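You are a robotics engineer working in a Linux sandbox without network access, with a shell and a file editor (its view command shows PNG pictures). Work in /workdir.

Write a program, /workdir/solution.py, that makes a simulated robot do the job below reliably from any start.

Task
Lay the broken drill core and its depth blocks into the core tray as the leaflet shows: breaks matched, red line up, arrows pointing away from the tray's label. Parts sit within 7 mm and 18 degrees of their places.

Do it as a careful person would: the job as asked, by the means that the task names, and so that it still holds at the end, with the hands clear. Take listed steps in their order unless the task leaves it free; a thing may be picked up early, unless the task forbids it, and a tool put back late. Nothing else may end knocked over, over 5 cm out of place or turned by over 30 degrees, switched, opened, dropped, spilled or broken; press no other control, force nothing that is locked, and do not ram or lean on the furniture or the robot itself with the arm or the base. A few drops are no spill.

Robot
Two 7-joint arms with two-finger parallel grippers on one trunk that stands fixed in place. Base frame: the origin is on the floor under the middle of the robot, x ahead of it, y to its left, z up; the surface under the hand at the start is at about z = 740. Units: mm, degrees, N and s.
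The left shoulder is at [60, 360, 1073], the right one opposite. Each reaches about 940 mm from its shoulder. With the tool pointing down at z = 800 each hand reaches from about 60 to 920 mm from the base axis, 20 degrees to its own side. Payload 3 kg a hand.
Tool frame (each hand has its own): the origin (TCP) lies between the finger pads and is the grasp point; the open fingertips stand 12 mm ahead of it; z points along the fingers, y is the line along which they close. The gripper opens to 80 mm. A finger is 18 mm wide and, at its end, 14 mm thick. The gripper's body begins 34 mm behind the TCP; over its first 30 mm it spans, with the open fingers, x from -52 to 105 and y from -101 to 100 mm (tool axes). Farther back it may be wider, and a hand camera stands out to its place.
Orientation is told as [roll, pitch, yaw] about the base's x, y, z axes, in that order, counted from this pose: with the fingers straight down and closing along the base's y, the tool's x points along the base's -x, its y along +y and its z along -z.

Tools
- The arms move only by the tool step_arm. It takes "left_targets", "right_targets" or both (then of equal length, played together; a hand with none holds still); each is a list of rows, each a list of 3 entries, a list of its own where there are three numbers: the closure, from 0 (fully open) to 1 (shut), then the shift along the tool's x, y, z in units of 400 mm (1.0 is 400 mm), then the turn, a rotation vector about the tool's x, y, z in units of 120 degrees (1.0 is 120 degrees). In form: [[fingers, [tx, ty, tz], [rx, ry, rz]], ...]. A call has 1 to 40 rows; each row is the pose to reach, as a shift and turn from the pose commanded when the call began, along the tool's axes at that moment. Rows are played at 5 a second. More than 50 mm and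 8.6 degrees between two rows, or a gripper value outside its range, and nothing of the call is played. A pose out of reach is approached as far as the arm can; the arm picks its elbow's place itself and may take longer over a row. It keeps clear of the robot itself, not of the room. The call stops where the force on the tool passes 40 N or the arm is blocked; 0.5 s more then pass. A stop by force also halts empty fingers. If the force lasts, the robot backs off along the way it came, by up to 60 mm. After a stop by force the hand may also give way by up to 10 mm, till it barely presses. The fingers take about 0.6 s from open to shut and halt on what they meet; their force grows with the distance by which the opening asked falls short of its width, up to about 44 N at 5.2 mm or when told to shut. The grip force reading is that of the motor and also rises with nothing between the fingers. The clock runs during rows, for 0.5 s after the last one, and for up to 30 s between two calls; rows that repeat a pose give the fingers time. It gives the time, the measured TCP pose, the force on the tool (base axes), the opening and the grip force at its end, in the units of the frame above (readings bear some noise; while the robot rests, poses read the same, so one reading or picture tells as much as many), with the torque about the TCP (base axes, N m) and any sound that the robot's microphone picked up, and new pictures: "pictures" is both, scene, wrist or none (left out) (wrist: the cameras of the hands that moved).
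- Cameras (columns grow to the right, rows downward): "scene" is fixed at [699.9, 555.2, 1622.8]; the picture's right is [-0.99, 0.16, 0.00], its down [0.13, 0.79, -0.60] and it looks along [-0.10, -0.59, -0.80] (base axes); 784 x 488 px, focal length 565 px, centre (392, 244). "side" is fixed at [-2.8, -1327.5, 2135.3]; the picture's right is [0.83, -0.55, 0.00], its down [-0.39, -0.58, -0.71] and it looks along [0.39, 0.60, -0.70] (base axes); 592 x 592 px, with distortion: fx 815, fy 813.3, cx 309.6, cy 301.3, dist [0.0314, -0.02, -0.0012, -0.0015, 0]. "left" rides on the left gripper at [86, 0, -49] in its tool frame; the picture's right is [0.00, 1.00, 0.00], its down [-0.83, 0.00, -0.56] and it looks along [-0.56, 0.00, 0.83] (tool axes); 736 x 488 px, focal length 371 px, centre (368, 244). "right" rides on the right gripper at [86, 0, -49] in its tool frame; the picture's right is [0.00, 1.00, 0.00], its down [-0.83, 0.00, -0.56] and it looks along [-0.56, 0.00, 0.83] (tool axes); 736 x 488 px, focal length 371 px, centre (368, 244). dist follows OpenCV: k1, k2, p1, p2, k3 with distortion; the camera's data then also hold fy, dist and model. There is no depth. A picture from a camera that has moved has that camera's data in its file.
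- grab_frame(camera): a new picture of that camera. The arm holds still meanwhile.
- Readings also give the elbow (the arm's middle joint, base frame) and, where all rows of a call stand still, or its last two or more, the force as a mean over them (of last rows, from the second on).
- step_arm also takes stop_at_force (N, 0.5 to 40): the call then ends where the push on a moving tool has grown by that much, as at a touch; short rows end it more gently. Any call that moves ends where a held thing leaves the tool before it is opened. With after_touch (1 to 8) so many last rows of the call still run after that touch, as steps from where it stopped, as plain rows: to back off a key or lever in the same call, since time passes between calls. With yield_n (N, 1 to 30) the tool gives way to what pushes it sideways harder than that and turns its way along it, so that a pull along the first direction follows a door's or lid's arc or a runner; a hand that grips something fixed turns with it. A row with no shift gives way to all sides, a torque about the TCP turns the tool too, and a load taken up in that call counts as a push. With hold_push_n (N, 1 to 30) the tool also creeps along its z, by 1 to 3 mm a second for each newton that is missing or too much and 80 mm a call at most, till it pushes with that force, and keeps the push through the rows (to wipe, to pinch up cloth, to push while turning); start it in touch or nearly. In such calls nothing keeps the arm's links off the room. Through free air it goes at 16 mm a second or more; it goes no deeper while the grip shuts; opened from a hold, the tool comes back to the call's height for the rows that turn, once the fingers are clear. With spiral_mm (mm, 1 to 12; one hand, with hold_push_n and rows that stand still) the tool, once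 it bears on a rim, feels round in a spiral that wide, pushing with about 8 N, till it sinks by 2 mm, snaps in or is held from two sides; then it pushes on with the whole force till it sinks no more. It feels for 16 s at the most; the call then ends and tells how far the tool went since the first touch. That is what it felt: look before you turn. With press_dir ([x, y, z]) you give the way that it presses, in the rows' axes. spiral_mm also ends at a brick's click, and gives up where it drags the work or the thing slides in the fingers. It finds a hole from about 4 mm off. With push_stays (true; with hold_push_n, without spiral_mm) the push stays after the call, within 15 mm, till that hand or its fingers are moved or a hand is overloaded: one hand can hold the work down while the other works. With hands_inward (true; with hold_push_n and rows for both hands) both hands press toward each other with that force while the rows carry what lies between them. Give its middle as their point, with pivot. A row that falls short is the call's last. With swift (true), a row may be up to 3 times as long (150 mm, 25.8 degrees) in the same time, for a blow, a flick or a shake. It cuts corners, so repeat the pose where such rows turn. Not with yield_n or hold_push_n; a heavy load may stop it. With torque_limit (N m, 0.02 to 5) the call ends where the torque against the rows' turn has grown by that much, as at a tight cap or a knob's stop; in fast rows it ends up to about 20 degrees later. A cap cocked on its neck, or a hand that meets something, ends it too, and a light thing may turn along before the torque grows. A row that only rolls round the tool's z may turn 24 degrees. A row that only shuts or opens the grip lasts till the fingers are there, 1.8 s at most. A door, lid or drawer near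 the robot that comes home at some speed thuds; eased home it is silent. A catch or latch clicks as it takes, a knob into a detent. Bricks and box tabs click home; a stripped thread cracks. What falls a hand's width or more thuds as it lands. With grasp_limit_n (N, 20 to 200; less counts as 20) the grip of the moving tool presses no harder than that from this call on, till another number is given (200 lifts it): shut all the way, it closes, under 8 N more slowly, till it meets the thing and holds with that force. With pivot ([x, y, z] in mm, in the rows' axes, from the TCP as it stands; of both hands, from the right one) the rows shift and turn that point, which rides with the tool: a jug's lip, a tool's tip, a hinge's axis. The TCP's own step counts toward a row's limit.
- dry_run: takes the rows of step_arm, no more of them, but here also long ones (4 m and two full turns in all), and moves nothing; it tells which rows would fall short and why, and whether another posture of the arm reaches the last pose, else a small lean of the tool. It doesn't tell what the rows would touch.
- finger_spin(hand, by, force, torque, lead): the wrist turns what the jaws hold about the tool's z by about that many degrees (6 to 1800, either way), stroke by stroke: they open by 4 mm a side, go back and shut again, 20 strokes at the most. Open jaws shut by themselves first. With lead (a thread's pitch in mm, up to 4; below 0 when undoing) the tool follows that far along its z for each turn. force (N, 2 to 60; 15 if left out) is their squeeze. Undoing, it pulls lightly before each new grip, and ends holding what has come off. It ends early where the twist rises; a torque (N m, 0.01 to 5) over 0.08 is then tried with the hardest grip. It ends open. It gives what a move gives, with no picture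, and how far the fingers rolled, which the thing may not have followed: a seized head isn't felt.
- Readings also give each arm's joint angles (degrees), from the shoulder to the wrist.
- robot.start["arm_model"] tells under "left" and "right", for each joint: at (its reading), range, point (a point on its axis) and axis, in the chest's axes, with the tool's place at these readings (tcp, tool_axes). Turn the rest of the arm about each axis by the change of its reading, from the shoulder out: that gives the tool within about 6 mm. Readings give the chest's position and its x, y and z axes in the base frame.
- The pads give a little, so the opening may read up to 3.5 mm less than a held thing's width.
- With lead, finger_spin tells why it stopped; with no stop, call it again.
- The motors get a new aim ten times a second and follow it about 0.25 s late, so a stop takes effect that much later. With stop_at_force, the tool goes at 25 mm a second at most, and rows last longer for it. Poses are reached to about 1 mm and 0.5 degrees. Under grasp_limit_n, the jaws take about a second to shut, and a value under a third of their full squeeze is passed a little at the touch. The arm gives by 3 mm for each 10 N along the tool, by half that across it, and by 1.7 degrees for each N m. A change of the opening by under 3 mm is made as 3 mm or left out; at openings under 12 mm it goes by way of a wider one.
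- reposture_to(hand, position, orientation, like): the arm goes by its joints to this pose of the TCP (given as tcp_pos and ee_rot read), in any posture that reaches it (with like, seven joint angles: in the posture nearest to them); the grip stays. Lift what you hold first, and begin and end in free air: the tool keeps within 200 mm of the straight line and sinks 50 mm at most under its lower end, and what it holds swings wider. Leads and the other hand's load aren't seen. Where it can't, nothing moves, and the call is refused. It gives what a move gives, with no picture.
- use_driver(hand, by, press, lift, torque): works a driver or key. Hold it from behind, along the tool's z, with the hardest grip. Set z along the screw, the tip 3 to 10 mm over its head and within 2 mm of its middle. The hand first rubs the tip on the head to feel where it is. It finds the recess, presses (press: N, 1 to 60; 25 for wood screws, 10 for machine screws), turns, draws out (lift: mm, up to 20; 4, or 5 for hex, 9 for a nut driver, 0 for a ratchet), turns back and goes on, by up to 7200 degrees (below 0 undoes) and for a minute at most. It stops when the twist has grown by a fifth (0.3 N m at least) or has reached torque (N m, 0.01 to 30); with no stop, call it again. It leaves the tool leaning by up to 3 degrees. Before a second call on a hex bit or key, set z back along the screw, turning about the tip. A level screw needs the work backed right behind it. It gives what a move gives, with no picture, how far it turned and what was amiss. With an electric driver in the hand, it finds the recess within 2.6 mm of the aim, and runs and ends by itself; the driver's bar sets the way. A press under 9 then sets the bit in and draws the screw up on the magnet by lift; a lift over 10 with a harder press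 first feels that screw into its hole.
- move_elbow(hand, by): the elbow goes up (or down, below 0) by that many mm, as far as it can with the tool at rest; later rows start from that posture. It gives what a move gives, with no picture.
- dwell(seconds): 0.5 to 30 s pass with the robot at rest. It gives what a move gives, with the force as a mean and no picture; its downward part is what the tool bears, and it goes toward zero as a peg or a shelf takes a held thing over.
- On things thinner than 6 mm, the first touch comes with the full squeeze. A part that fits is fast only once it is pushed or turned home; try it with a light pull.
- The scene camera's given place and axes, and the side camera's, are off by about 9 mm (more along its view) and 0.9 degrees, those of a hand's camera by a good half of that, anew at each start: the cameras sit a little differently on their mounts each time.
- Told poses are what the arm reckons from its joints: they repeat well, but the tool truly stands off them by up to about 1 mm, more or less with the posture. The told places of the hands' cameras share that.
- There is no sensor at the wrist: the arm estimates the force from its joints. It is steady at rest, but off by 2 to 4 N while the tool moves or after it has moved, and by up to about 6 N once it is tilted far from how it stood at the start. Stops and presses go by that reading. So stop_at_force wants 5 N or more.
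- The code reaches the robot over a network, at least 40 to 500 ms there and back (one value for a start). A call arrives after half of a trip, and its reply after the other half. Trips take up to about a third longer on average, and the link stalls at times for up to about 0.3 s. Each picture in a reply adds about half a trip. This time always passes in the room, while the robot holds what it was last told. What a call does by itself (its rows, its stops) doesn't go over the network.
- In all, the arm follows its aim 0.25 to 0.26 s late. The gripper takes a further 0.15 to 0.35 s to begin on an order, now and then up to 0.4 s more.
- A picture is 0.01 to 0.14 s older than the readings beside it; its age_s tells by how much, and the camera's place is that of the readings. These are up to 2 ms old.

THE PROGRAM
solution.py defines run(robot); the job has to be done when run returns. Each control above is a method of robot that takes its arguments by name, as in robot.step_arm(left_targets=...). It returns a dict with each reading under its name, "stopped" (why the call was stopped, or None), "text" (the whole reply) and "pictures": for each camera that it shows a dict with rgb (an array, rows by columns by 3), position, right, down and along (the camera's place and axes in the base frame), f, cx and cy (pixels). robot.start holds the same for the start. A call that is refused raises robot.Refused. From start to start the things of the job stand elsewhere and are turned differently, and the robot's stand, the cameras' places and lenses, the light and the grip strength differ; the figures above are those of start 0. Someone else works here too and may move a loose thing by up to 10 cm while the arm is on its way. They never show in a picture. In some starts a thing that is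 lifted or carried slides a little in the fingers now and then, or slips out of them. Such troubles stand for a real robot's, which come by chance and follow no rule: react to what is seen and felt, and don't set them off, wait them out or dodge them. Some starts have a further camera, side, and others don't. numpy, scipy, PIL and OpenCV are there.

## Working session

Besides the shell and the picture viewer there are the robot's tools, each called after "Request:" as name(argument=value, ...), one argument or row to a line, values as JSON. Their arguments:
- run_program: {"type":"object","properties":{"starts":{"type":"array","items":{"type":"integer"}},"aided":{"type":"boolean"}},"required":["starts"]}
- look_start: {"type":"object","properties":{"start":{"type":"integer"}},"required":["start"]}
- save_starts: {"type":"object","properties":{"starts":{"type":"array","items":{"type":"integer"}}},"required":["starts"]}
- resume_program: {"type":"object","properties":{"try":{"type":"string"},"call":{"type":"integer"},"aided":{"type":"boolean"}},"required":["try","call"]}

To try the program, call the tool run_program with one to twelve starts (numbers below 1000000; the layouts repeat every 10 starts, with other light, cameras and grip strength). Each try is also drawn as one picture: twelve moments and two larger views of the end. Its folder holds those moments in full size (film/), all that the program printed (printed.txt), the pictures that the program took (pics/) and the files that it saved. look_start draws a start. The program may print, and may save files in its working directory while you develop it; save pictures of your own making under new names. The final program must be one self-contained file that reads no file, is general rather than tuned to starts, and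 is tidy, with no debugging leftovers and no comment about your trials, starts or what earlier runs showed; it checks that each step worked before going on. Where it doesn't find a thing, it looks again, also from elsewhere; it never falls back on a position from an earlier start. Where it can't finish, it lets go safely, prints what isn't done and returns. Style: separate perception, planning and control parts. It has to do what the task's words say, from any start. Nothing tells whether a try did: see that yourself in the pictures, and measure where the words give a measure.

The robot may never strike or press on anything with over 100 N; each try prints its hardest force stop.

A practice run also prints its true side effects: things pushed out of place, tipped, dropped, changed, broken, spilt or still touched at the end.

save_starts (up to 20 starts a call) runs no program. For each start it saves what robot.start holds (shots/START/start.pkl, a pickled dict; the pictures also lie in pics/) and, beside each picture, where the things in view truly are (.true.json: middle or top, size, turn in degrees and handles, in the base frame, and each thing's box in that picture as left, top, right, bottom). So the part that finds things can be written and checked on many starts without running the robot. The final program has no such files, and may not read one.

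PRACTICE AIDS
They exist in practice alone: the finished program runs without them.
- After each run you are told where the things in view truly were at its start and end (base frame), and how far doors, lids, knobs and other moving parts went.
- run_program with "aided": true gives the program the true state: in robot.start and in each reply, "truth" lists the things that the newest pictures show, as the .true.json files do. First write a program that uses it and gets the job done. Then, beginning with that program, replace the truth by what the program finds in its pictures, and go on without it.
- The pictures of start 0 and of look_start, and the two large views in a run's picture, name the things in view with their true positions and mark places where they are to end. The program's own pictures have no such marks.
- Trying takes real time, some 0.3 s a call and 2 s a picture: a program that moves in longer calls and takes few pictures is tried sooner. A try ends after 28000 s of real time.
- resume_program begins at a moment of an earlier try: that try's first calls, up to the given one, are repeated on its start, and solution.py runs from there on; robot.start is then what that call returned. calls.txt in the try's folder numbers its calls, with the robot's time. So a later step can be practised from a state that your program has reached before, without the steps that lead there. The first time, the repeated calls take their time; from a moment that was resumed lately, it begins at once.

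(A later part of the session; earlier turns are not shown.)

```bash
cd /workdir && cat src/b_percept.py
```

```text
# ======================================================================================
# Perception: pictures and colours
# ======================================================================================

# log(red / green), log(blue / green) and log brightness, less the table's: mean, then spread.
# Things that take on their surroundings' tint in shade have a second entry for that.
COLOURS = {
    "table": [((-0.003, 0.005, 0.05), (0.018, 0.026, 0.25)), ((0.008, -0.015, -0.55), (0.017, 0.024, 0.3))],
    "pale": [((-0.052, 0.097, 0.2), (0.02, 0.028, 0.3)), ((-0.036, 0.066, -0.4), (0.02, 0.028, 0.25))],
    "tray": [((-0.166, 0.24, 0.15), (0.022, 0.028, 0.28)), ((-0.155, 0.235, -0.5), (0.03, 0.04, 0.3))],
    "wood": [((0.135, -0.105, -0.2), (0.032, 0.042, 0.3)), ((0.2, -0.18, -0.85), (0.05, 0.06, 0.35))],
    "laterite": [((0.41, -0.27, -0.45), (0.05, 0.07, 0.33)), ((0.37, -0.24, -1.25), (0.04, 0.06, 0.25))],
    "sandstone": [((0.077, -0.185, -0.12), (0.022, 0.032, 0.33))],
    "marl": [((-0.168, -0.04, -0.38), (0.03, 0.04, 0.35))],
    "basalt": [((-0.063, 0.178, -0.75), (0.028, 0.033, 0.3)), ((-0.01, 0.12, -1.5), (0.035, 0.04, 0.3))],
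    "granite": [((0.2, 0.06, -0.2), (0.04, 0.035, 0.33)), ((0.25, 0.0, -1.1), (0.035, 0.04, 0.35))],
    "yellow": [((0.125, -1.03, -0.2), (0.05, 0.25, 0.35))],
    "green": [((-0.65, -0.235, -0.55), (0.16, 0.07, 0.35))],
    "red": [((0.85, 0.06, -0.45), (0.17, 0.1, 0.35))],
}


def log_colours(rgb, blur):
    logs = np.log(cv2.GaussianBlur(rgb.astype(np.float32), (0, 0), blur) + 4)
    return np.dstack([logs[..., 0] - logs[..., 1], logs[..., 2] - logs[..., 1], logs.mean(axis=2)])


def likelihood(values, mean, spread):
    squares = np.square((values - np.float32(mean)) / np.float32(spread)) @ np.ones(3, np.float32)
    return np.exp(-0.5 * np.minimum(squares, 80)) / float(np.prod(spread))


def sample(image, pixels):
    """The image's values at pixel places given in any array shape; 0 outside it."""
    count = pixels.size // 2
    rows = np.zeros((count // 64 + 1, 64, 2), np.float32)
    rows.reshape(-1, 2)[:count] = pixels.reshape(-1, 2)
    values = cv2.remap(image, rows, None, cv2.INTER_LINEAR).reshape((-1,) + image.shape[2:])
    return values[:count].reshape(pixels.shape[:-1] + image.shape[2:])


def packed(shares):
    """An image of values from 0 to 1 in little memory."""
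    return zlib.compress((shares * 50).round().astype(np.uint8), 1)


def unpacked(data):
    return np.frombuffer(zlib.decompress(data), np.uint8) / np.float32(50)


class Camera:
    """What is learnt of a hand camera: how it sits off its told pose, and how the table looks in it."""

    def __init__(self):
        self.mount, self.table_colour = pose(), None


class Picture:
    """A hand camera's picture. covers are the corner sets of what rides with the hand and blocks the view."""

    def __init__(self, shot, camera, covers):
        self.rgb, self.camera, self.covers = shot["rgb"], camera, covers
        self.focal, self.centre = shot["f"], np.array([shot["cx"], shot["cy"]]) - 0.5
        self.told = pose(shot["position"])
        self.told[:3, :3] = Rotation.from_matrix(
            np.column_stack([shot["right"], shot["down"], shot["along"]])).as_matrix()
        self.locate()

    def locate(self):
        """Takes over the camera's calibration."""
        self.pose = self.told @ self.camera.mount
        self.eye = self.pose[:3, 3]
        self.open = 1 - cv2.dilate(self.mask(self.covers), np.ones((9, 9)))

    def cover(self, corners):
        self.covers.append(corners)
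        self.locate()

    def project(self, points):
        seen = local(self.pose, points)
        pixels = self.focal * seen[..., :2] / np.maximum(seen[..., 2:], 1.0) + self.centre
        return np.where(seen[..., 2:] > 0, pixels, 1e3 * seen[..., :2]).clip(-2e4, 2e4)

    def mask(self, corner_sets):
        """1 where any of these convex bodies shows."""
        image = np.zeros(self.rgb.shape[:2], np.float32)
        for corners in corner_sets:
            if (local(self.pose, corners)[:, 2] > 0).all():
                cv2.fillConvexPoly(image, cv2.convexHull(self.project(corners).round().astype(np.int32)), 1)
        return image

    def shows(self, points):
        return sample(self.open, self.project(points)) > 0.99

    @functools.lru_cache(maxsize=4)
    def colours(self):
        return log_colours(self.rgb, 0.6) * np.float32([3, 3, 1])

    def maps(self):
        """The packed maps of how likely each pixel is to show each colour, or any ground that parts lie on."""
        values = log_colours(self.rgb, 1.0) - np.float32(self.camera.table_colour)
        odds = {name: sum(likelihood(values, *entry) for entry in entries) for name, entries in COLOURS.items()}
        total = sum(odds.values()) + 0.3
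        odds["ground"] = odds["table"] + odds["wood"] + odds["tray"]
        return {name: packed(odd / total) for name, odd in odds.items()}

    def share(self, colour):
        return unpacked(self.maps[colour]).reshape(self.open.shape)

    def body(self, shape):
        """For each pixel, how likely it is to show a thing like this, with its red mark if it has one."""
        key = "marked " + shape.colour if len(shape.mark_edges) else shape.colour
        if key not in self.maps:
            own = self.share(shape.colour)
            marked = own + np.minimum(self.share("red"), cv2.dilate(own, np.ones((51, 51))))
            self.maps[key] = packed(cv2.morphologyEx(marked, cv2.MORPH_CLOSE, np.ones((7, 7))))
        return self.share(key)


def seen_share(pictures, images, points):
    """The mean of the images at these points, over the pictures that show them."""
    total = count = 0.0
    for picture, image in zip(pictures, images):
        pixels = picture.project(points)
        weight = sample(picture.open, pixels)
        total, count = total + weight * sample(image, pixels), count + weight
    return total / np.maximum(count, 0.5)


# ======================================================================================
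# Perception: fitting a shape to the edges in pictures
# ======================================================================================

Edges = namedtuple("Edges", "points normals targets weights")
Fit = namedtuple("Fit", "pose score count")
NO_FIT, score_of = Fit(None, 0.0, 0), operator.attrgetter("score")
RAY_STEPS = np.r_[-40:-5:6, -3, -1.5, 1.5, 3, 5:30:3, 30:110:6]


def find_edges(picture, shape, frame, others, reach):
    """For each visible point on the shape's edges, the likeliest edge within reach pixels of it."""
    eye = local(frame, picture.eye)
    rows = np.concatenate([shape.edges(eye), shape.mark_edges])
    painted = np.arange(len(rows)) >= len(rows) - len(shape.mark_edges)
    keep = picture.shows(apply(frame, rows[:, 0])) & ~(painted & (unit(eye - rows[:, 0])[:, 2] < 0.2))
    rows, painted = rows[keep], painted[keep]
    rays = rows[:, None, 0] + unit(eye - rows[:, 0])[:, None] * RAY_STEPS[:, None]
    inside = shape.distance(rays, 1.0) < -0.15
    crease = inside[:, RAY_STEPS < 0].any(axis=1)
    keep = ~inside[:, RAY_STEPS > 0].any(axis=1)
    ahead = apply(frame, rays[:, RAY_STEPS > 0])
    for other in others:
        keep &= other.distance(ahead, 1.0).min(axis=1) > 0.1
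    if keep.sum() < 5:
        return None
    rows, painted, crease = rows[keep], painted[keep, None], crease[keep, None]

    pixels = picture.project(apply(frame, rows[:, 0]))
    along, outward = (picture.project(apply(frame, rows[:, 0] + 0.2 * rows[:, i])) - pixels for i in (1, 2))
    along = unit(along)
    normals = along[:, ::-1] * [1, -1]
    normals *= np.where(dot(normals, outward) < 0, -1, 1)[:, None]
    offsets = np.arange(-round(reach) - 3, round(reach) + 3.1, 0.5)
    lines = pixels[:, None] + normals[:, None] * offsets[:, None]
    strips = np.stack([lines + step * along[:, None] for step in (-1.5, 0, 1.5)])
    colours, body, red, shown = (sample(image, strips).mean(axis=0) for image in (
        picture.colours(), picture.body(shape), picture.share("red"), picture.open))

    before, after = slice(1, -11), slice(11, -1)
    expected = np.where(painted, (0.15 + red[:, 3:-9]) * (1 - red[:, after]),
                        np.where(crease, (0.1 + body[:, before]) * body[:, after],
                                 (0.1 + body[:, before]) * (1 - 0.75 * body[:, after])))
    step = colours[:, 8:-4] - colours[:, 4:-8]
    strength = np.where(painted, np.maximum(-step[..., 0], 0), norm(step))
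    if len(shape.mark_edges):
        strength *= np.where(crease & ~painted, 1 - np.maximum(red[:, 3:-9], red[:, 9:-3]), 1)
    offsets = offsets[6:-6]
    merit = expected * np.tanh(strength / 0.2) * np.exp(-0.5 * (offsets / reach) ** 2)
    merit *= (np.minimum(shown[:, before], shown[:, after]) > 0.99) & (strength > 0.04)
    peaks = (strength[:, 1:-1] >= strength[:, :-2]) & (strength[:, 1:-1] > strength[:, 2:])
    merit = merit[:, 1:-1] * peaks
    best = merit.argmax(axis=1) + 1
    low, top, high = (strength[np.arange(len(best)), best + i] for i in (-1, 0, 1))
    found = offsets[best] + np.clip(0.25 * (high - low) / np.maximum(2 * top - low - high, 1e-6), -0.25, 0.25)
    return Edges(rows[:, 0], normals, pixels + normals * found[:, None], np.minimum(3 * merit.max(axis=1), 1))


def edge_errors(picture, frame, edges):
    """The edges' errors in pixels, and how they grow with a step of the shape and of the camera's mount."""
    points = apply(frame, edges.points)
    errors = dot(picture.project(points) - edges.targets, edges.normals)
    seen = local(picture.pose, points)
    slope = np.column_stack([edges.normals, -dot(edges.normals, seen[:, :2]) / seen[:, 2]])
    slope *= picture.focal / seen[:, 2:]
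    in_base = slope @ picture.pose[:3, :3].T
    return (errors, np.hstack([in_base, np.radians(np.cross(points - frame[:3, 3], in_base))]),
            -np.hstack([slope, np.radians(np.cross(seen, slope))]))


def fit(pictures, shape, guess, others=(), reaches=(5, 3, 1.5, 1), slack=(10, 10, 10, 20, 20, 20), axes=None,
        cameras=()):
    """Moves a shape from a guess until its edges lie on those in the pictures.

    reaches are the search widths of the rounds in mm. slack is how far the guess may be off, along and
    about its own axes or the given ones. The mounts of the given cameras are adjusted along with the shape.
    """
    frame, score, count = guess, 0.0, 0
    others = [other for other in others if other.distance(guess[None, :3, 3], 200)[0] < norm(shape.high) + 110]
    own_axes = np.kron(np.eye(2), (guess if axes is None else axes)[:3, :3].T) / np.array(slack)[:, None]
    for reach in reaches:
        found = []
        for picture in pictures:
            pixels = max(2.0, reach * picture.focal / norm(picture.eye - frame[:3, 3]))
            edges = find_edges(picture, shape, frame, others, pixels)
            if edges:
                found.append((picture, edges, pixels))
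        if not found:
            return Fit(guess, 0.0, 0)
        for tolerance in (1.0, 0.5, 0.3):
            matrix = np.zeros((6 + 6 * len(cameras),) * 2)
            vector = np.zeros(len(matrix))
            matrix[:6, :6] = own_axes.T @ own_axes
            vector[:6] = matrix[:6, :6] @ np.r_[(frame - guess)[:3, 3], turn_of(frame @ inverse(guess))]
            for i, camera in enumerate(cameras):
                span, firmness = slice(6 + 6 * i, 12 + 6 * i), 1 / np.square([5, 5, 8, 0.6, 0.6, 0.6])
                matrix[span, span] = np.diag(firmness)
                vector[span] = firmness * np.r_[camera.mount[:3, 3], turn_of(camera.mount)]
            hits = []
            for picture, edges, pixels in found:
                errors, by_shape, by_mount = edge_errors(picture, frame, edges)
                slopes = np.hstack([by_shape] + [by_mount * (camera is picture.camera) for camera in cameras])
                weights = 0.3 * edges.weights / (1 + (errors / (tolerance * pixels)) ** 2) ** 2
                matrix += slopes.T @ (weights[:, None] * slopes)
                vector += slopes.T @ (weights * errors)
                hits.append(edges.weights * (np.abs(errors) < 0.6 * pixels))
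            change = -np.linalg.solve(matrix, vector).reshape(-1, 2, 3)
            frame = moved(frame, *change[0])
            for camera, step in zip(cameras, change[1:]):
                camera.mount = camera.mount @ moved(pose(), *step)
            for picture in pictures if cameras else ():
                picture.locate()
            score, count = np.concatenate(hits).mean(), sum(map(len, hits))
    return Fit(frame, score, count)
```

```bash
cd /workdir && cat src/c_find.py src/d_scene.py
```

```text
# ======================================================================================
# Perception: finding things
# ======================================================================================

CELL = 4.0
GROUND = grid(np.arange(380, 1040, CELL), np.arange(-1000, 760, CELL), [0])[:, :, 0]


def usual_table_colour(pictures, height):
    """The table's colour in a camera: that which best explains the commonest colours in its pictures."""
    points = GROUND[::2, ::2].reshape(-1, 3) + height * Z
    colours = np.concatenate([sample(log_colours(picture.rgb, 1.5), picture.project(points))[picture.shows(points)]
                              for picture in pictures])
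    tints, casts = cKDTree(colours[:, :2]), grid(np.arange(-0.1, 0.3, 0.01), np.arange(-0.4, 0, 0.01)).reshape(-1, 2)
    counts = [tints.query_ball_point(casts + COLOURS[name][0][0][:2], 0.025, return_length=True)
              for name in ("table", "pale", "tray", "wood")]
    middle = casts[np.sqrt(counts).sum(axis=0).argmax()]
    for _ in range(3):
        middle = np.median(colours[tints.query_ball_point(middle[:2], 0.03)], axis=0)
    return middle


def ground_map(pictures, colour, height):
    """How much of a colour the pictures show at each cell of a level plane."""
    return seen_share(pictures, [picture.share(colour) for picture in pictures], GROUND + height * Z)


def peaks_of(scores, least, apart):
    """The cells of a map's peaks, best first."""
    scores = scores.copy()
    while scores.max() > least:
        cell = np.unravel_index(scores.argmax(), scores.shape)
        yield cell
        scores[norm(GROUND - GROUND[cell]) < apart] = least


def board_guesses(pictures, shape, height):
    """For each flat thing like the tray that may lie on the table, its rough poses at four quarter turns."""
    shares = ground_map(pictures, shape.colour, height + 14) - ground_map(pictures, "table", height + 14)
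    cells = grid(*[np.arange(-54, 55) * CELL] * 2, [0])[:, :, 0]
    scores = []
    for yaw in range(0, 180, 2):
        outside = (np.abs(local(pose(yaw=yaw), cells)) - shape.high)[..., :2].max(axis=-1) - 6
        weights = np.clip(-outside / CELL, -1, 1) * np.clip((24 - outside) / CELL, 0, 1)
        scores.append(cv2.filter2D(shares, -1, weights / weights.clip(0).sum()))
    scores = np.array(scores)
    for peak in peaks_of(scores.max(axis=0), 0.45, 200):
        near = norm(GROUND - GROUND[peak]) < 40
        yaws = 2 * scores[:, peak[0], peak[1]].argmax() + np.arange(0, 360, 90)
        yield [pose(GROUND[near][scores[yaw % 180 // 2][near].argmax()] + height * Z, yaw) for yaw in yaws]


def spots_like(pictures, shape, height):
    """Places where the pictures show a patch of a part's colour amid the table, a rack or the tray."""
    radii = norm(grid(*[np.arange(-17, 18) * CELL] * 2))
    disc, ring = np.exp(-0.5 * (radii / 11) ** 2), (radii > 45) & (radii < 68)
    points, scores = GROUND + (height + 20) * Z, 0.0
    for picture in pictures:
        pixels = picture.project(points)
        shown = sample(picture.open, pixels) * (unit(picture.eye - points)[..., 2] > 0.42)
        own = shown * sample(picture.body(shape), pixels)
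        seen, around, ground = (cv2.filter2D(image, -1, ring / ring.sum())
                                for image in (shown, own, shown * sample(picture.share("ground"), pixels)))
        seen = np.maximum(seen, 0.3)
        patch = cv2.filter2D(own, -1, disc / disc.sum()) - around / seen
        scores = np.maximum(scores, patch * np.minimum(2 * ground / seen, 1))
    return [points[cell] for cell in itertools.islice(peaks_of(scores, 0.4, 45), 24)]


def overlap(pictures, shape, frame, scale=1.0, neighbours=()):
    """The area of a shape's outline in the pictures, less its neighbours', and how much of it has its colour."""
    bodies = [apply(frame, shape.corners * scale)] + [apply(other.pose, other.shape.corners) for other in neighbours]
    total = np.zeros(2)
    for picture in pictures:
        outlines = [cv2.convexHull((8 * picture.project(corners)).astype(np.int32))[:, 0] for corners in bodies]
        low, high = (outlines[0].min(axis=0) // 8).clip(0), (outlines[0].max(axis=0) // 8 + 2).clip(0)
        window = np.s_[low[1]:high[1], low[0]:high[0]]
        if picture.open[window].size:
            mask = np.zeros_like(picture.open[window])
            for outline in outlines:
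                cv2.fillConvexPoly(mask, outline - 8 * low, int(outline is outlines[0]), shift=3)
            mask *= picture.open[window]
            pixel = local(picture.pose, frame[:3, 3])[2] / picture.focal
            total += np.array([mask.sum(), (mask * picture.body(shape)[window]).sum()]) * pixel ** 2
    return total / len(pictures)


def contrast(pictures, shape, frame, others=()):
    """How much more of a shape's colour lies within its outline than just outside it, from 0 to 1."""
    neighbours = [other for other in others if (isinstance(other, Part) or other.shape.colour == shape.colour)
                  and other.distance(frame[None, :3, 3], 70)[0] < 70]
    inner = overlap(pictures, shape, frame, 1.0, neighbours)
    outer = overlap(pictures, shape, frame, 1 + 8 / shape.high, neighbours) - inner
    return inner[1] / max(inner[0], 200) - outer[1] / max(outer[0], 200)


def match_outline(pictures, shape, frames):
    """Takes the best of some poses, and shifts and turns it until it covers the most of the shape's colour."""
    def gain(frame):
        return overlap(pictures, shape, frame) @ [-0.5, 1]

    best = max(frames, key=gain)
    most = gain(best)
    axes = [X, Y] + [unit(picture.eye - best[:3, 3]) for picture in pictures[:-1]]
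    for size in (8, 4, 2):
        steps = [(sign * size * axis, None) for axis in axes for sign in (1, -1)]
        steps += [(0, sign * 2 * size * Z) for sign in (1, -1)]
        for _ in range(6):
            before = most
            for step in steps:
                trial = moved(best, *step)
                if (value := gain(trial)) > most:
                    best, most = trial, value
            if most == before:
                break
    return best


def match_mark(pictures, shape, frame):
    """Rolls a core's pose until its mark lies on the red in the pictures, or is out of sight if they show none."""
    frames = frame @ np.array([pose((x, 0, 0), roll=roll) for roll in range(-180, 180, 3) for x in (-3, 0, 3)])
    points, scores = apply(frames, shape.mark), 0.0
    for picture in pictures:
        plain = picture.camera.table_colour[0] + COLOURS[shape.colour][0][0][0]
        redness = np.clip((picture.colours()[..., 0] / 3 - plain) / 0.4, 0, 1) * picture.body(shape)
        facing = dot(unit(picture.eye - frames[:, :3, 3]), frames[:, :3, 2])
        scores += np.clip(2 * facing, 0, 1) * sample(picture.open * (redness - 0.25), picture.project(points)).mean(1)
        scores -= 0.01 * facing
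    return frames[scores.argmax()]


def best_views(pictures, shape, spot):
    """Up to three pictures from different places that show a patch of the shape's colour well."""
    def worth(picture):
        middle, around = (picture.project(spot + size * np.array([X, -X, Y, -Y])) for size in (10, 40))
        own = (sample(picture.body(shape), middle) * sample(picture.open, middle)).mean()
        return (own * (0.2 + sample(picture.open, around).mean()) / norm(picture.eye - spot)) ** 2 * (picture.eye - spot)[2]

    views = []
    for picture in sorted(pictures, key=worth, reverse=True):
        if all(norm(picture.eye - view.eye) > 60 and worth(picture) > 0.15 * worth(view) for view in views):
            views.append(picture)
    return views[:3]


def seen_through(picture, shape, frame):
    """The share of a part's top through which the picture shows the ground; near 0 if the part is there."""
    points = apply(frame, 0.75 * shape.skin)
    pixels = picture.project(points[points[:, 2] >= np.percentile(points[:, 2], 70)])
    shown, ground, own = (sample(image, pixels) for image in (picture.open, picture.share("ground"), picture.body(shape)))
    return (shown * np.minimum(ground, 1 - own)).mean()


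def fit_part(views, shape, guess, others, **options):
    """Like fit, with a score that also weighs the part's colour and how much of it is in view."""
    frame, score, count = fit(views, shape, guess, others, **options)
    shown = max(view.shows(apply(frame, shape.skin)).mean() for view in views)
    return Fit(frame, score * max(contrast(views, shape, frame, others), 0) * np.clip(2 * shown - 0.6, 0, 1), count)


def print_seen(picture, shape, frame):
    """How plainly a block shows its four digits where it should, from 0 to 1."""
    eye = unit(local(frame, picture.eye))
    points = grid([np.sign(eye[0]) * shape.high[0]], np.arange(-13.5, 14), [2.5, 6.5, 8, 9.5, 11, 12.5, 16.5])
    levels = sample(picture.colours()[..., 2], picture.project(apply(frame, points))).reshape(4, 7, -1).mean(axis=1)
    darkness = np.minimum(levels[:, 0], levels[:, -1]) - levels[:, 1:-1].mean(axis=1)
    return np.clip(darkness.min() / 0.08, 0, 1) * (abs(eye[0]) > 0.2)


def rough_poses(views, shape, spot, attitudes):
    """The poses in which a part's outline matches the patch of colour at a spot."""
    guesses = [match_outline(views, shape, [pose(spot, yaw) @ moved(rest, -20 * Z) for yaw in range(0, 360, 20)])
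               for rest in attitudes]
    guesses = [guess for guess in guesses if contrast(views, shape, guess) > 0.4]
    if isinstance(shape, Core):
        guesses = [match_mark(views, shape, guess @ pose(yaw=yaw)) for guess in guesses for yaw in (0, 180)]
        guesses = [match_mark(views, shape, match_outline(views, shape, [guess])) for guess in guesses]
    return guesses


def stereo_points(first, second, known):
    """Points on the textured surfaces in two pictures taken side by side, but for those on known convex bodies."""
    right = unit(second.eye - first.eye)
    down = unit(np.cross(first.pose[:3, 2], right))
    pixels = grid(*map(np.arange, first.open.shape))[..., ::-1] - first.centre
    rays = pixels @ [right, down] + first.focal * np.cross(right, down)
    greys = [sample(cv2.GaussianBlur(picture.rgb[..., 1], (0, 0), 0.8), picture.project(picture.eye + rays))
             for picture in (first, second)]
    matcher = cv2.StereoSGBM_create(0, 128, 5, 200, 800, disp12MaxDiff=1, uniquenessRatio=20,
                                    speckleWindowSize=150, speckleRange=1)
    disparity = matcher.compute(*(np.pad(grey, ((0, 0), (128, 0))) for grey in greys))[:, 128:] / 16
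    textured = np.abs(cv2.Sobel(cv2.GaussianBlur(np.log(greys[0] + np.float32(30)), (0, 0), 1), -1, 1, 0)) > 0.12
    keep = textured & (800 * disparity > first.focal * norm(second.eye - first.eye))
    points = first.eye + rays[keep] * norm(second.eye - first.eye) / disparity[keep][:, None]
    points = points[::len(points) // 30000 + 1]
    colours = [sample(picture.colours(), picture.project(points)) for picture in (first, second)]
    shown = [sample(cv2.erode(picture.open - picture.mask(known), np.ones((25, 25))), picture.project(points))
             for picture in (first, second)]
    return points[(np.minimum(*shown) > 0.99) & (norm(colours[0] - colours[1]) < 0.2)]


def vacant(pictures, points):
    """Which points are in free air for sure, as a picture shows the table or a rack through them."""
    result = np.zeros(points.shape[:-1], bool)
    for picture in pictures:
        ground = cv2.erode(picture.open * (picture.share("table") + picture.share("wood")), np.ones((7, 7)))
        result |= sample(ground, picture.project(points)) > 0.8
    return result


def find_leaflet(pictures, tray):
    """The leaflet's stand: the sloping plane beyond the tray on which all pictures agree about the print; or None."""
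    def plane(step):
        return pose(tray[:3, 3] + (step[0], 0, 80), step[1] - 90, 0, LEAFLET_SLOPE)

    def accord(step):
        points, details = apply(plane(step), patch), []
        for picture, grey in zip(pictures, greys):
            pixels = picture.project(points)
            slopes = cv2.Sobel(cv2.GaussianBlur(sample(grey, pixels), (0, 0), 1.5), -1, 0, 1)
            details.append(np.tanh(4.5 * slopes) * cv2.erode(sample(picture.open, pixels), np.ones((7, 7))))
        return np.square(sum(details)).sum() / (np.square(details).sum() + 1e-6)

    patch = grid(np.arange(-150, 150, 3), np.arange(-60, 60, 3), [0])[:, :, 0]
    greys = [cv2.GaussianBlur(picture.colours()[..., 2], (0, 0), 1.5) for picture in pictures]
    steps = grid(np.arange(130, 290, 4), np.arange(-20, 21, 4)).reshape(-1, 2)
    accords = [accord(step) for step in steps]
    if max(accords) < 1.5 * np.median(accords):
        return None
    frame = plane(max(steps[np.argmax(accords)] + grid(*[np.arange(-3, 4)] * 2).reshape(-1, 2), key=accord))
    frame = frame @ pose((0, (tray[2, 3] - frame[2, 3]) / frame[2, 1], 0))
    along = np.arange(-450, 450, 2)
    runs = ndimage.label(vacant(pictures, apply(frame, grid(along, np.arange(24, 120, 3), [0]))).mean((1, 2)) < 0.6)[0]
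    along = along[runs == runs[len(runs) // 2]]
    return Thing(leaflet_stand(along[[0, -1]]), frame @ pose(roll=-LEAFLET_SLOPE))


class Scene:
    """What is known of the table and of the things on it."""
    DOUBTFUL, FAIR, SURE, BEYOND_DOUBT, LIKELIER = 0.22, 0.35, 0.5, 0.8, 1.12

    def __init__(self):
        self.parts = [Part(name, shape, pose((x, y, TRAY_FLOOR - shape.low[2])))
                      for y, row in LEAFLET for name, x, shape in row]
        self.tray, self.racks = Thing(TRAY), []
        self.height = TABLE_HEIGHT
        self.bare, self.outline = np.zeros(GROUND.shape[:2], bool), None
        self.leaflet, self.clutter = None, cKDTree(np.empty((0, 3)))

    def boards(self):
        return [] if self.tray.pose is None else [self.tray, Thing(LABEL, self.tray.pose)] + self.racks

    def known_parts(self, without=None):
        return [part for part in self.parts if part.pose is not None and part is not without]

    def things(self, without=None):
        return self.boards() + self.known_parts(without)

    def solids(self, without=None):
        return self.things(without) + ([self.leaflet] if self.leaflet else [])

    def places(self, part):
        return [self.tray.pose @ part.place @ turn for turn in part.shape.symmetries]

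    def misfit(self, part, frame=None):
        """How far a part is, or would be at some pose, off its place, in mm and in degrees."""
        frame = part.pose if frame is None else frame
        if frame is None:
            return np.inf, np.inf
        steps = inverse(np.array(self.places(part))) @ frame
        return norm(steps[0, :3, 3]), norm(turn_of(steps)).min()

    def find_tray(self, pictures):
        """Finds the tray roughly, and its label's end by the colour."""
        label = grid(np.arange(-182, -164, 3), np.arange(-60, 61, 10), [5]).reshape(-1, 3)
        pale = [picture.share("pale") for picture in pictures]
        self.tray.pose = max(next(board_guesses(pictures, TRAY, self.height), [])[::2], default=None,
                             key=lambda guess: seen_share(pictures, pale, apply(guess, label)).mean())
        return self.tray.pose is not None

    def calibrate(self, pictures, cameras):
        """Fits the tray's pose and the cameras' mounts together, from other guesses too if need be."""
        for shift in (0 * Z, -7 * Z, 7 * Z, 8 * X, -8 * X):
            found = fit(pictures, TRAY, moved(self.tray.pose, shift), reaches=(16, 12, 8, 5, 3, 2, 1, 1),
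                        slack=(20, 20, 4, 0.05, 0.05, 5), cameras=cameras)
            if found.score > 0.7:
                self.tray.pose, self.height = found.pose, found.pose[2, 3]
                return True
            for picture in pictures:
                picture.camera.mount = pose()
                picture.locate()
        return False

    def fit_board(self, pictures, shape, guess):
        views = sorted(pictures, key=lambda picture: -picture.shows(apply(guess, shape.corners)).sum())[:4]
        return fit(views, shape, guess, self.known_parts(), (7, 5, 3, 2, 1.5), (10, 10, 0.3, 0.05, 0.05, 4))

    def check_tray(self, picture):
        """Measures the tray anew from close by, and tells whether it is still there."""
        found = fit([picture], TRAY, self.tray.pose, self.known_parts(), (4, 2, 1, 1), (0.5, 2, 0.1, 0.02, 0.02, 0.3))
        if found.score > self.FAIR:
            self.tray.pose = moved(found.pose, (self.height - found.pose[2, 3]) * Z)
        return found.score > self.FAIR or found.count < 30

    def find_racks(self, pictures):
        fits = [max((self.fit_board(pictures, RACK, guess) for guess in guesses[:2]), key=score_of)
                for guesses in board_guesses(pictures, RACK, self.height)]
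        self.racks = [Thing(RACK, found.pose) for found in fits if found.score > 0.25]

    def find_clutter(self, pairs, pictures):
        """Maps all else that stands up from the table as a cloud of points, with the room under it taken as solid."""
        def unexplained(points):
            points = points[(points[:, 2] > self.height + 25) & ~vacant(pictures, points)]
            for thing in self.solids():
                points = points[thing.distance(points, 30) > 25]
            return points

        known = [apply(thing.pose, thing.shape.corners) for thing in self.solids()]
        cloud = unexplained(np.concatenate([stereo_points(*pair, known) for pair in pairs]))
        cloud = thinned(cloud[cKDTree(cloud).query_ball_point(cloud, 10, return_length=True) >= 10], 4)
        beneath = thinned(np.concatenate([cloud - drop * Z for drop in range(8, 400, 8)]), 8)
        self.clutter = cKDTree(np.concatenate([cloud, unexplained(beneath)]))

    def note_bare_table(self, picture):
        points = GROUND + self.height * Z
        steep = unit(picture.eye - points)[..., 2] > 0.5
        self.bare |= steep & (sample(picture.open * picture.share("table"), picture.project(points)) > 0.7)

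    def find_outline(self):
        """The table's outline: the hull of the bare patches that hang together with the tray."""
        points = GROUND + self.height * Z
        tray = self.tray.distance(points, 10) < 5
        top = ndimage.binary_opening(self.bare, iterations=2) | tray
        labels = ndimage.label(ndimage.binary_dilation(top, iterations=6))[0]
        self.outline = cv2.convexHull(np.float32(points[top & (labels == labels[tray][0]), :2]))

    def gap_to_edge(self, frame):
        return cv2.pointPolygonTest(self.outline, frame[:2, 3].tolist(), True)

    def over_table(self, frame):
        rows, columns = np.abs(GROUND[:, 0, 0] - frame[0, 3]) < 22, np.abs(GROUND[0, :, 1] - frame[1, 3]) < 22
        foot = np.array([[*frame[:2, 3], self.height]])
        return self.bare[rows][:, columns].any() or any(board.distance(foot, 60)[0] < 60 for board in self.boards())

    def floor_under(self, frame):
        """How high above the table the channels lie at a place; 0 off the tray and the racks."""
        return max((TRAY_FLOOR if board is self.tray else RACK_FLOOR for board in [self.tray] + self.racks
                    if (np.abs(local(board.pose, frame[:3, 3]))[:2] < board.shape.high[:2]).all()), default=0.0)

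    def gap_to_things(self, part, points, limit):
        return min(thing.distance(points, limit).min() for thing in self.solids(part))

    def plausible(self, pictures, part, frame):
        """Whether a pose puts a part on the table, in no other thing's room and nowhere seen to be empty."""
        body = apply(frame, 0.6 * part.shape.skin)
        return (self.over_table(frame) and 0 < body[:, 2].min() - self.height < 60
                and self.gap_to_things(part, body, 1) > 0
                and all(seen_through(picture, part.shape, frame) < 0.3 for picture in pictures))

    def let_down(self, shape, frame, eye):
        """A level pose, slid along the line of sight until the shape bears on the table, a rack or the tray."""
        ray, floor = (eye - frame[:3, 3]) / (eye[2] - frame[2, 3]), self.height + self.floor_under(frame)
        skin = apply(frame, shape.skin)
        shifts = (floor - apply(frame, shape.corners)[:, 2].min() + np.arange(16)[:, None]) * ray
        depths = -np.min([board.distance(skin + shifts[:, None], 1) for board in self.boards()], axis=(0, 2))
        return moved(frame, shifts[np.argmax(depths < 1.5)])

    def fit_lying(self, views, part, frame):
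        """Fits a part near a pose, given that it lies level."""
        rest, rolls = part.shape.rests_near(frame)[0], isinstance(part.shape, Core)
        yaw, _, roll = angles_of(frame @ inverse(rest))
        level = pose(frame[:3, 3], yaw, 0, roll * rolls) @ moved(rest, -rest[:3, 3])
        found = fit_part(views, part.shape, self.let_down(part.shape, level, views[0].eye), self.things(part),
                         reaches=(3, 1.5, 1), slack=(8, 8, 0.05, 15 if rolls else 0.2, 0.2, 15), axes=pose(yaw=yaw))
        return found._replace(score=found.score * self.LIKELIER)

    def weighed(self, views, shape, found):
        """A fit with its score weighed by how usual its pose is, and by whether the part's print confirms it."""
        if isinstance(shape, Core):
            oddness = all(unit(local(found.pose, view.eye))[2] < 0.2 for view in views) + abs(found.pose[2, 0])
        else:
            oddness = 2 * ((found.pose[2, 2] < 0.95) - max(print_seen(view, shape, found.pose) for view in views))
        return found._replace(score=found.score / self.LIKELIER ** oddness)

    def best_fit(self, pictures, views, part, guesses):
        """The best plausible fit of a part to some of the pictures, from any of some rough poses."""
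        fits = []
        for guess in guesses:
            free = fit_part(views, part.shape, guess, self.things(part))
            if free.score > 0.1:
                lying = self.fit_lying(views, part, free.pose)
                if alike(free.pose, lying.pose, 15, np.degrees(7 / norm(part.shape.high))):
                    afloat = free.pose[2, 3] > lying.pose[2, 3] + 3
                    free = Fit(free.pose if afloat else lying.pose, free.score / self.LIKELIER ** (2 * afloat), 0)
                fits += [lying, free]
        return max((self.weighed(views, part.shape, found) for found in fits
                    if self.plausible(pictures, part, found.pose)), key=score_of, default=NO_FIT)

    def sighting(self, pictures, part, spot):
        """The best fit of a part to the patch of colour at a spot."""
        def best_of(attitudes):
            return self.best_fit(pictures, views, part, rough_poses(views, part.shape, spot, attitudes))

        found, views = NO_FIT, None
        for _ in range(2):
            spot = np.r_[spot[:2], self.height + 20]
            if views != (views := best_views(pictures, part.shape, spot)):
                found = best_of(part.shape.outlines)
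                if found.score < self.BEYOND_DOUBT and self.gap_to_things(part, spot[None], 35) < 35:
                    found = max(found, best_of(part.shape.leanings), key=score_of)
            if found.score > self.DOUBTFUL:
                spot = found.pose[:3, 3]
        return found

    def find_parts(self, pictures):
        """Looks for all parts that have no known pose. Doubtful sightings are kept as clues."""
        missing = [part for part in self.parts if part.pose is None and not part.held]
        sightings = [(self.sighting(pictures, part, spot), part) for part in missing
                     for spot in spots_like(pictures, part.shape, self.height) if self.over_table(pose(spot))]
        for found, part in sorted(sightings, key=lambda pair: -pair[0].score):
            if part.pose is None and found.score > self.DOUBTFUL and self.plausible([], part, found.pose):
                if found.score > self.SURE:
                    part.pose = found.pose
                    self.clutter = cKDTree(self.clutter.data[part.distance(self.clutter.data, 30) > 25])
                elif not any(alike(clue, found.pose, 30, 180) for clue in part.clues):
                    part.clues.append(found.pose)

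    def measure(self, picture, part):
        """Fits a part anew near its known pose, or notes that it isn't there."""
        views = [picture]
        found = max(self.weighed(views, part.shape, self.fit_lying(views, part, part.pose)),
                    self.best_fit(views, views, part, [part.pose]), key=score_of)
        if found.score < self.BEYOND_DOUBT:
            found = max(found, self.sighting(views, part, part.pose[:3, 3]), key=score_of)
        frames = found.pose @ np.array(part.shape.symmetries)
        frame = frames[norm(turn_of(inverse(part.pose) @ frames)).argmin()]
        if found.score > (self.DOUBTFUL if alike(frame, part.pose, 4, 8) else self.FAIR):
            part.pose = frame
        else:
            part.lose()

    def review(self, picture, sought=()):
        """Takes in a new picture: measures the sought parts anew, and notes which others have left or turned up."""
        self.note_bare_table(picture)
        for part in self.known_parts():
            if part not in sought and seen_through(picture, part.shape, part.pose) > 0.4:
                part.lose()
        for part in sought:
            self.measure(picture, part)
        self.find_parts([picture])

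    def measure_grasp(self, picture, part, tool, grasp):
        """The tool's pose in the frame of the part that it holds, as the picture shows it."""
        slack = (4, 0.4, 4, 6 if isinstance(part.shape, Core) else 1, 8, 1)
        best = Fit(tool @ inverse(grasp), self.FAIR, 0)
        for x, z, pitch in [(0, 0, 0)] + list(itertools.product((0, -10, 10), (4,), (0, -15, 15))):
            guess = tool @ pose((x, 0, z), 0, pitch) @ inverse(grasp)
            best = max(best, fit([picture], part.shape, guess, slack=slack, axes=tool), key=score_of)
            if best.score > 0.7:
                break
        return inverse(best.pose) @ tool
```

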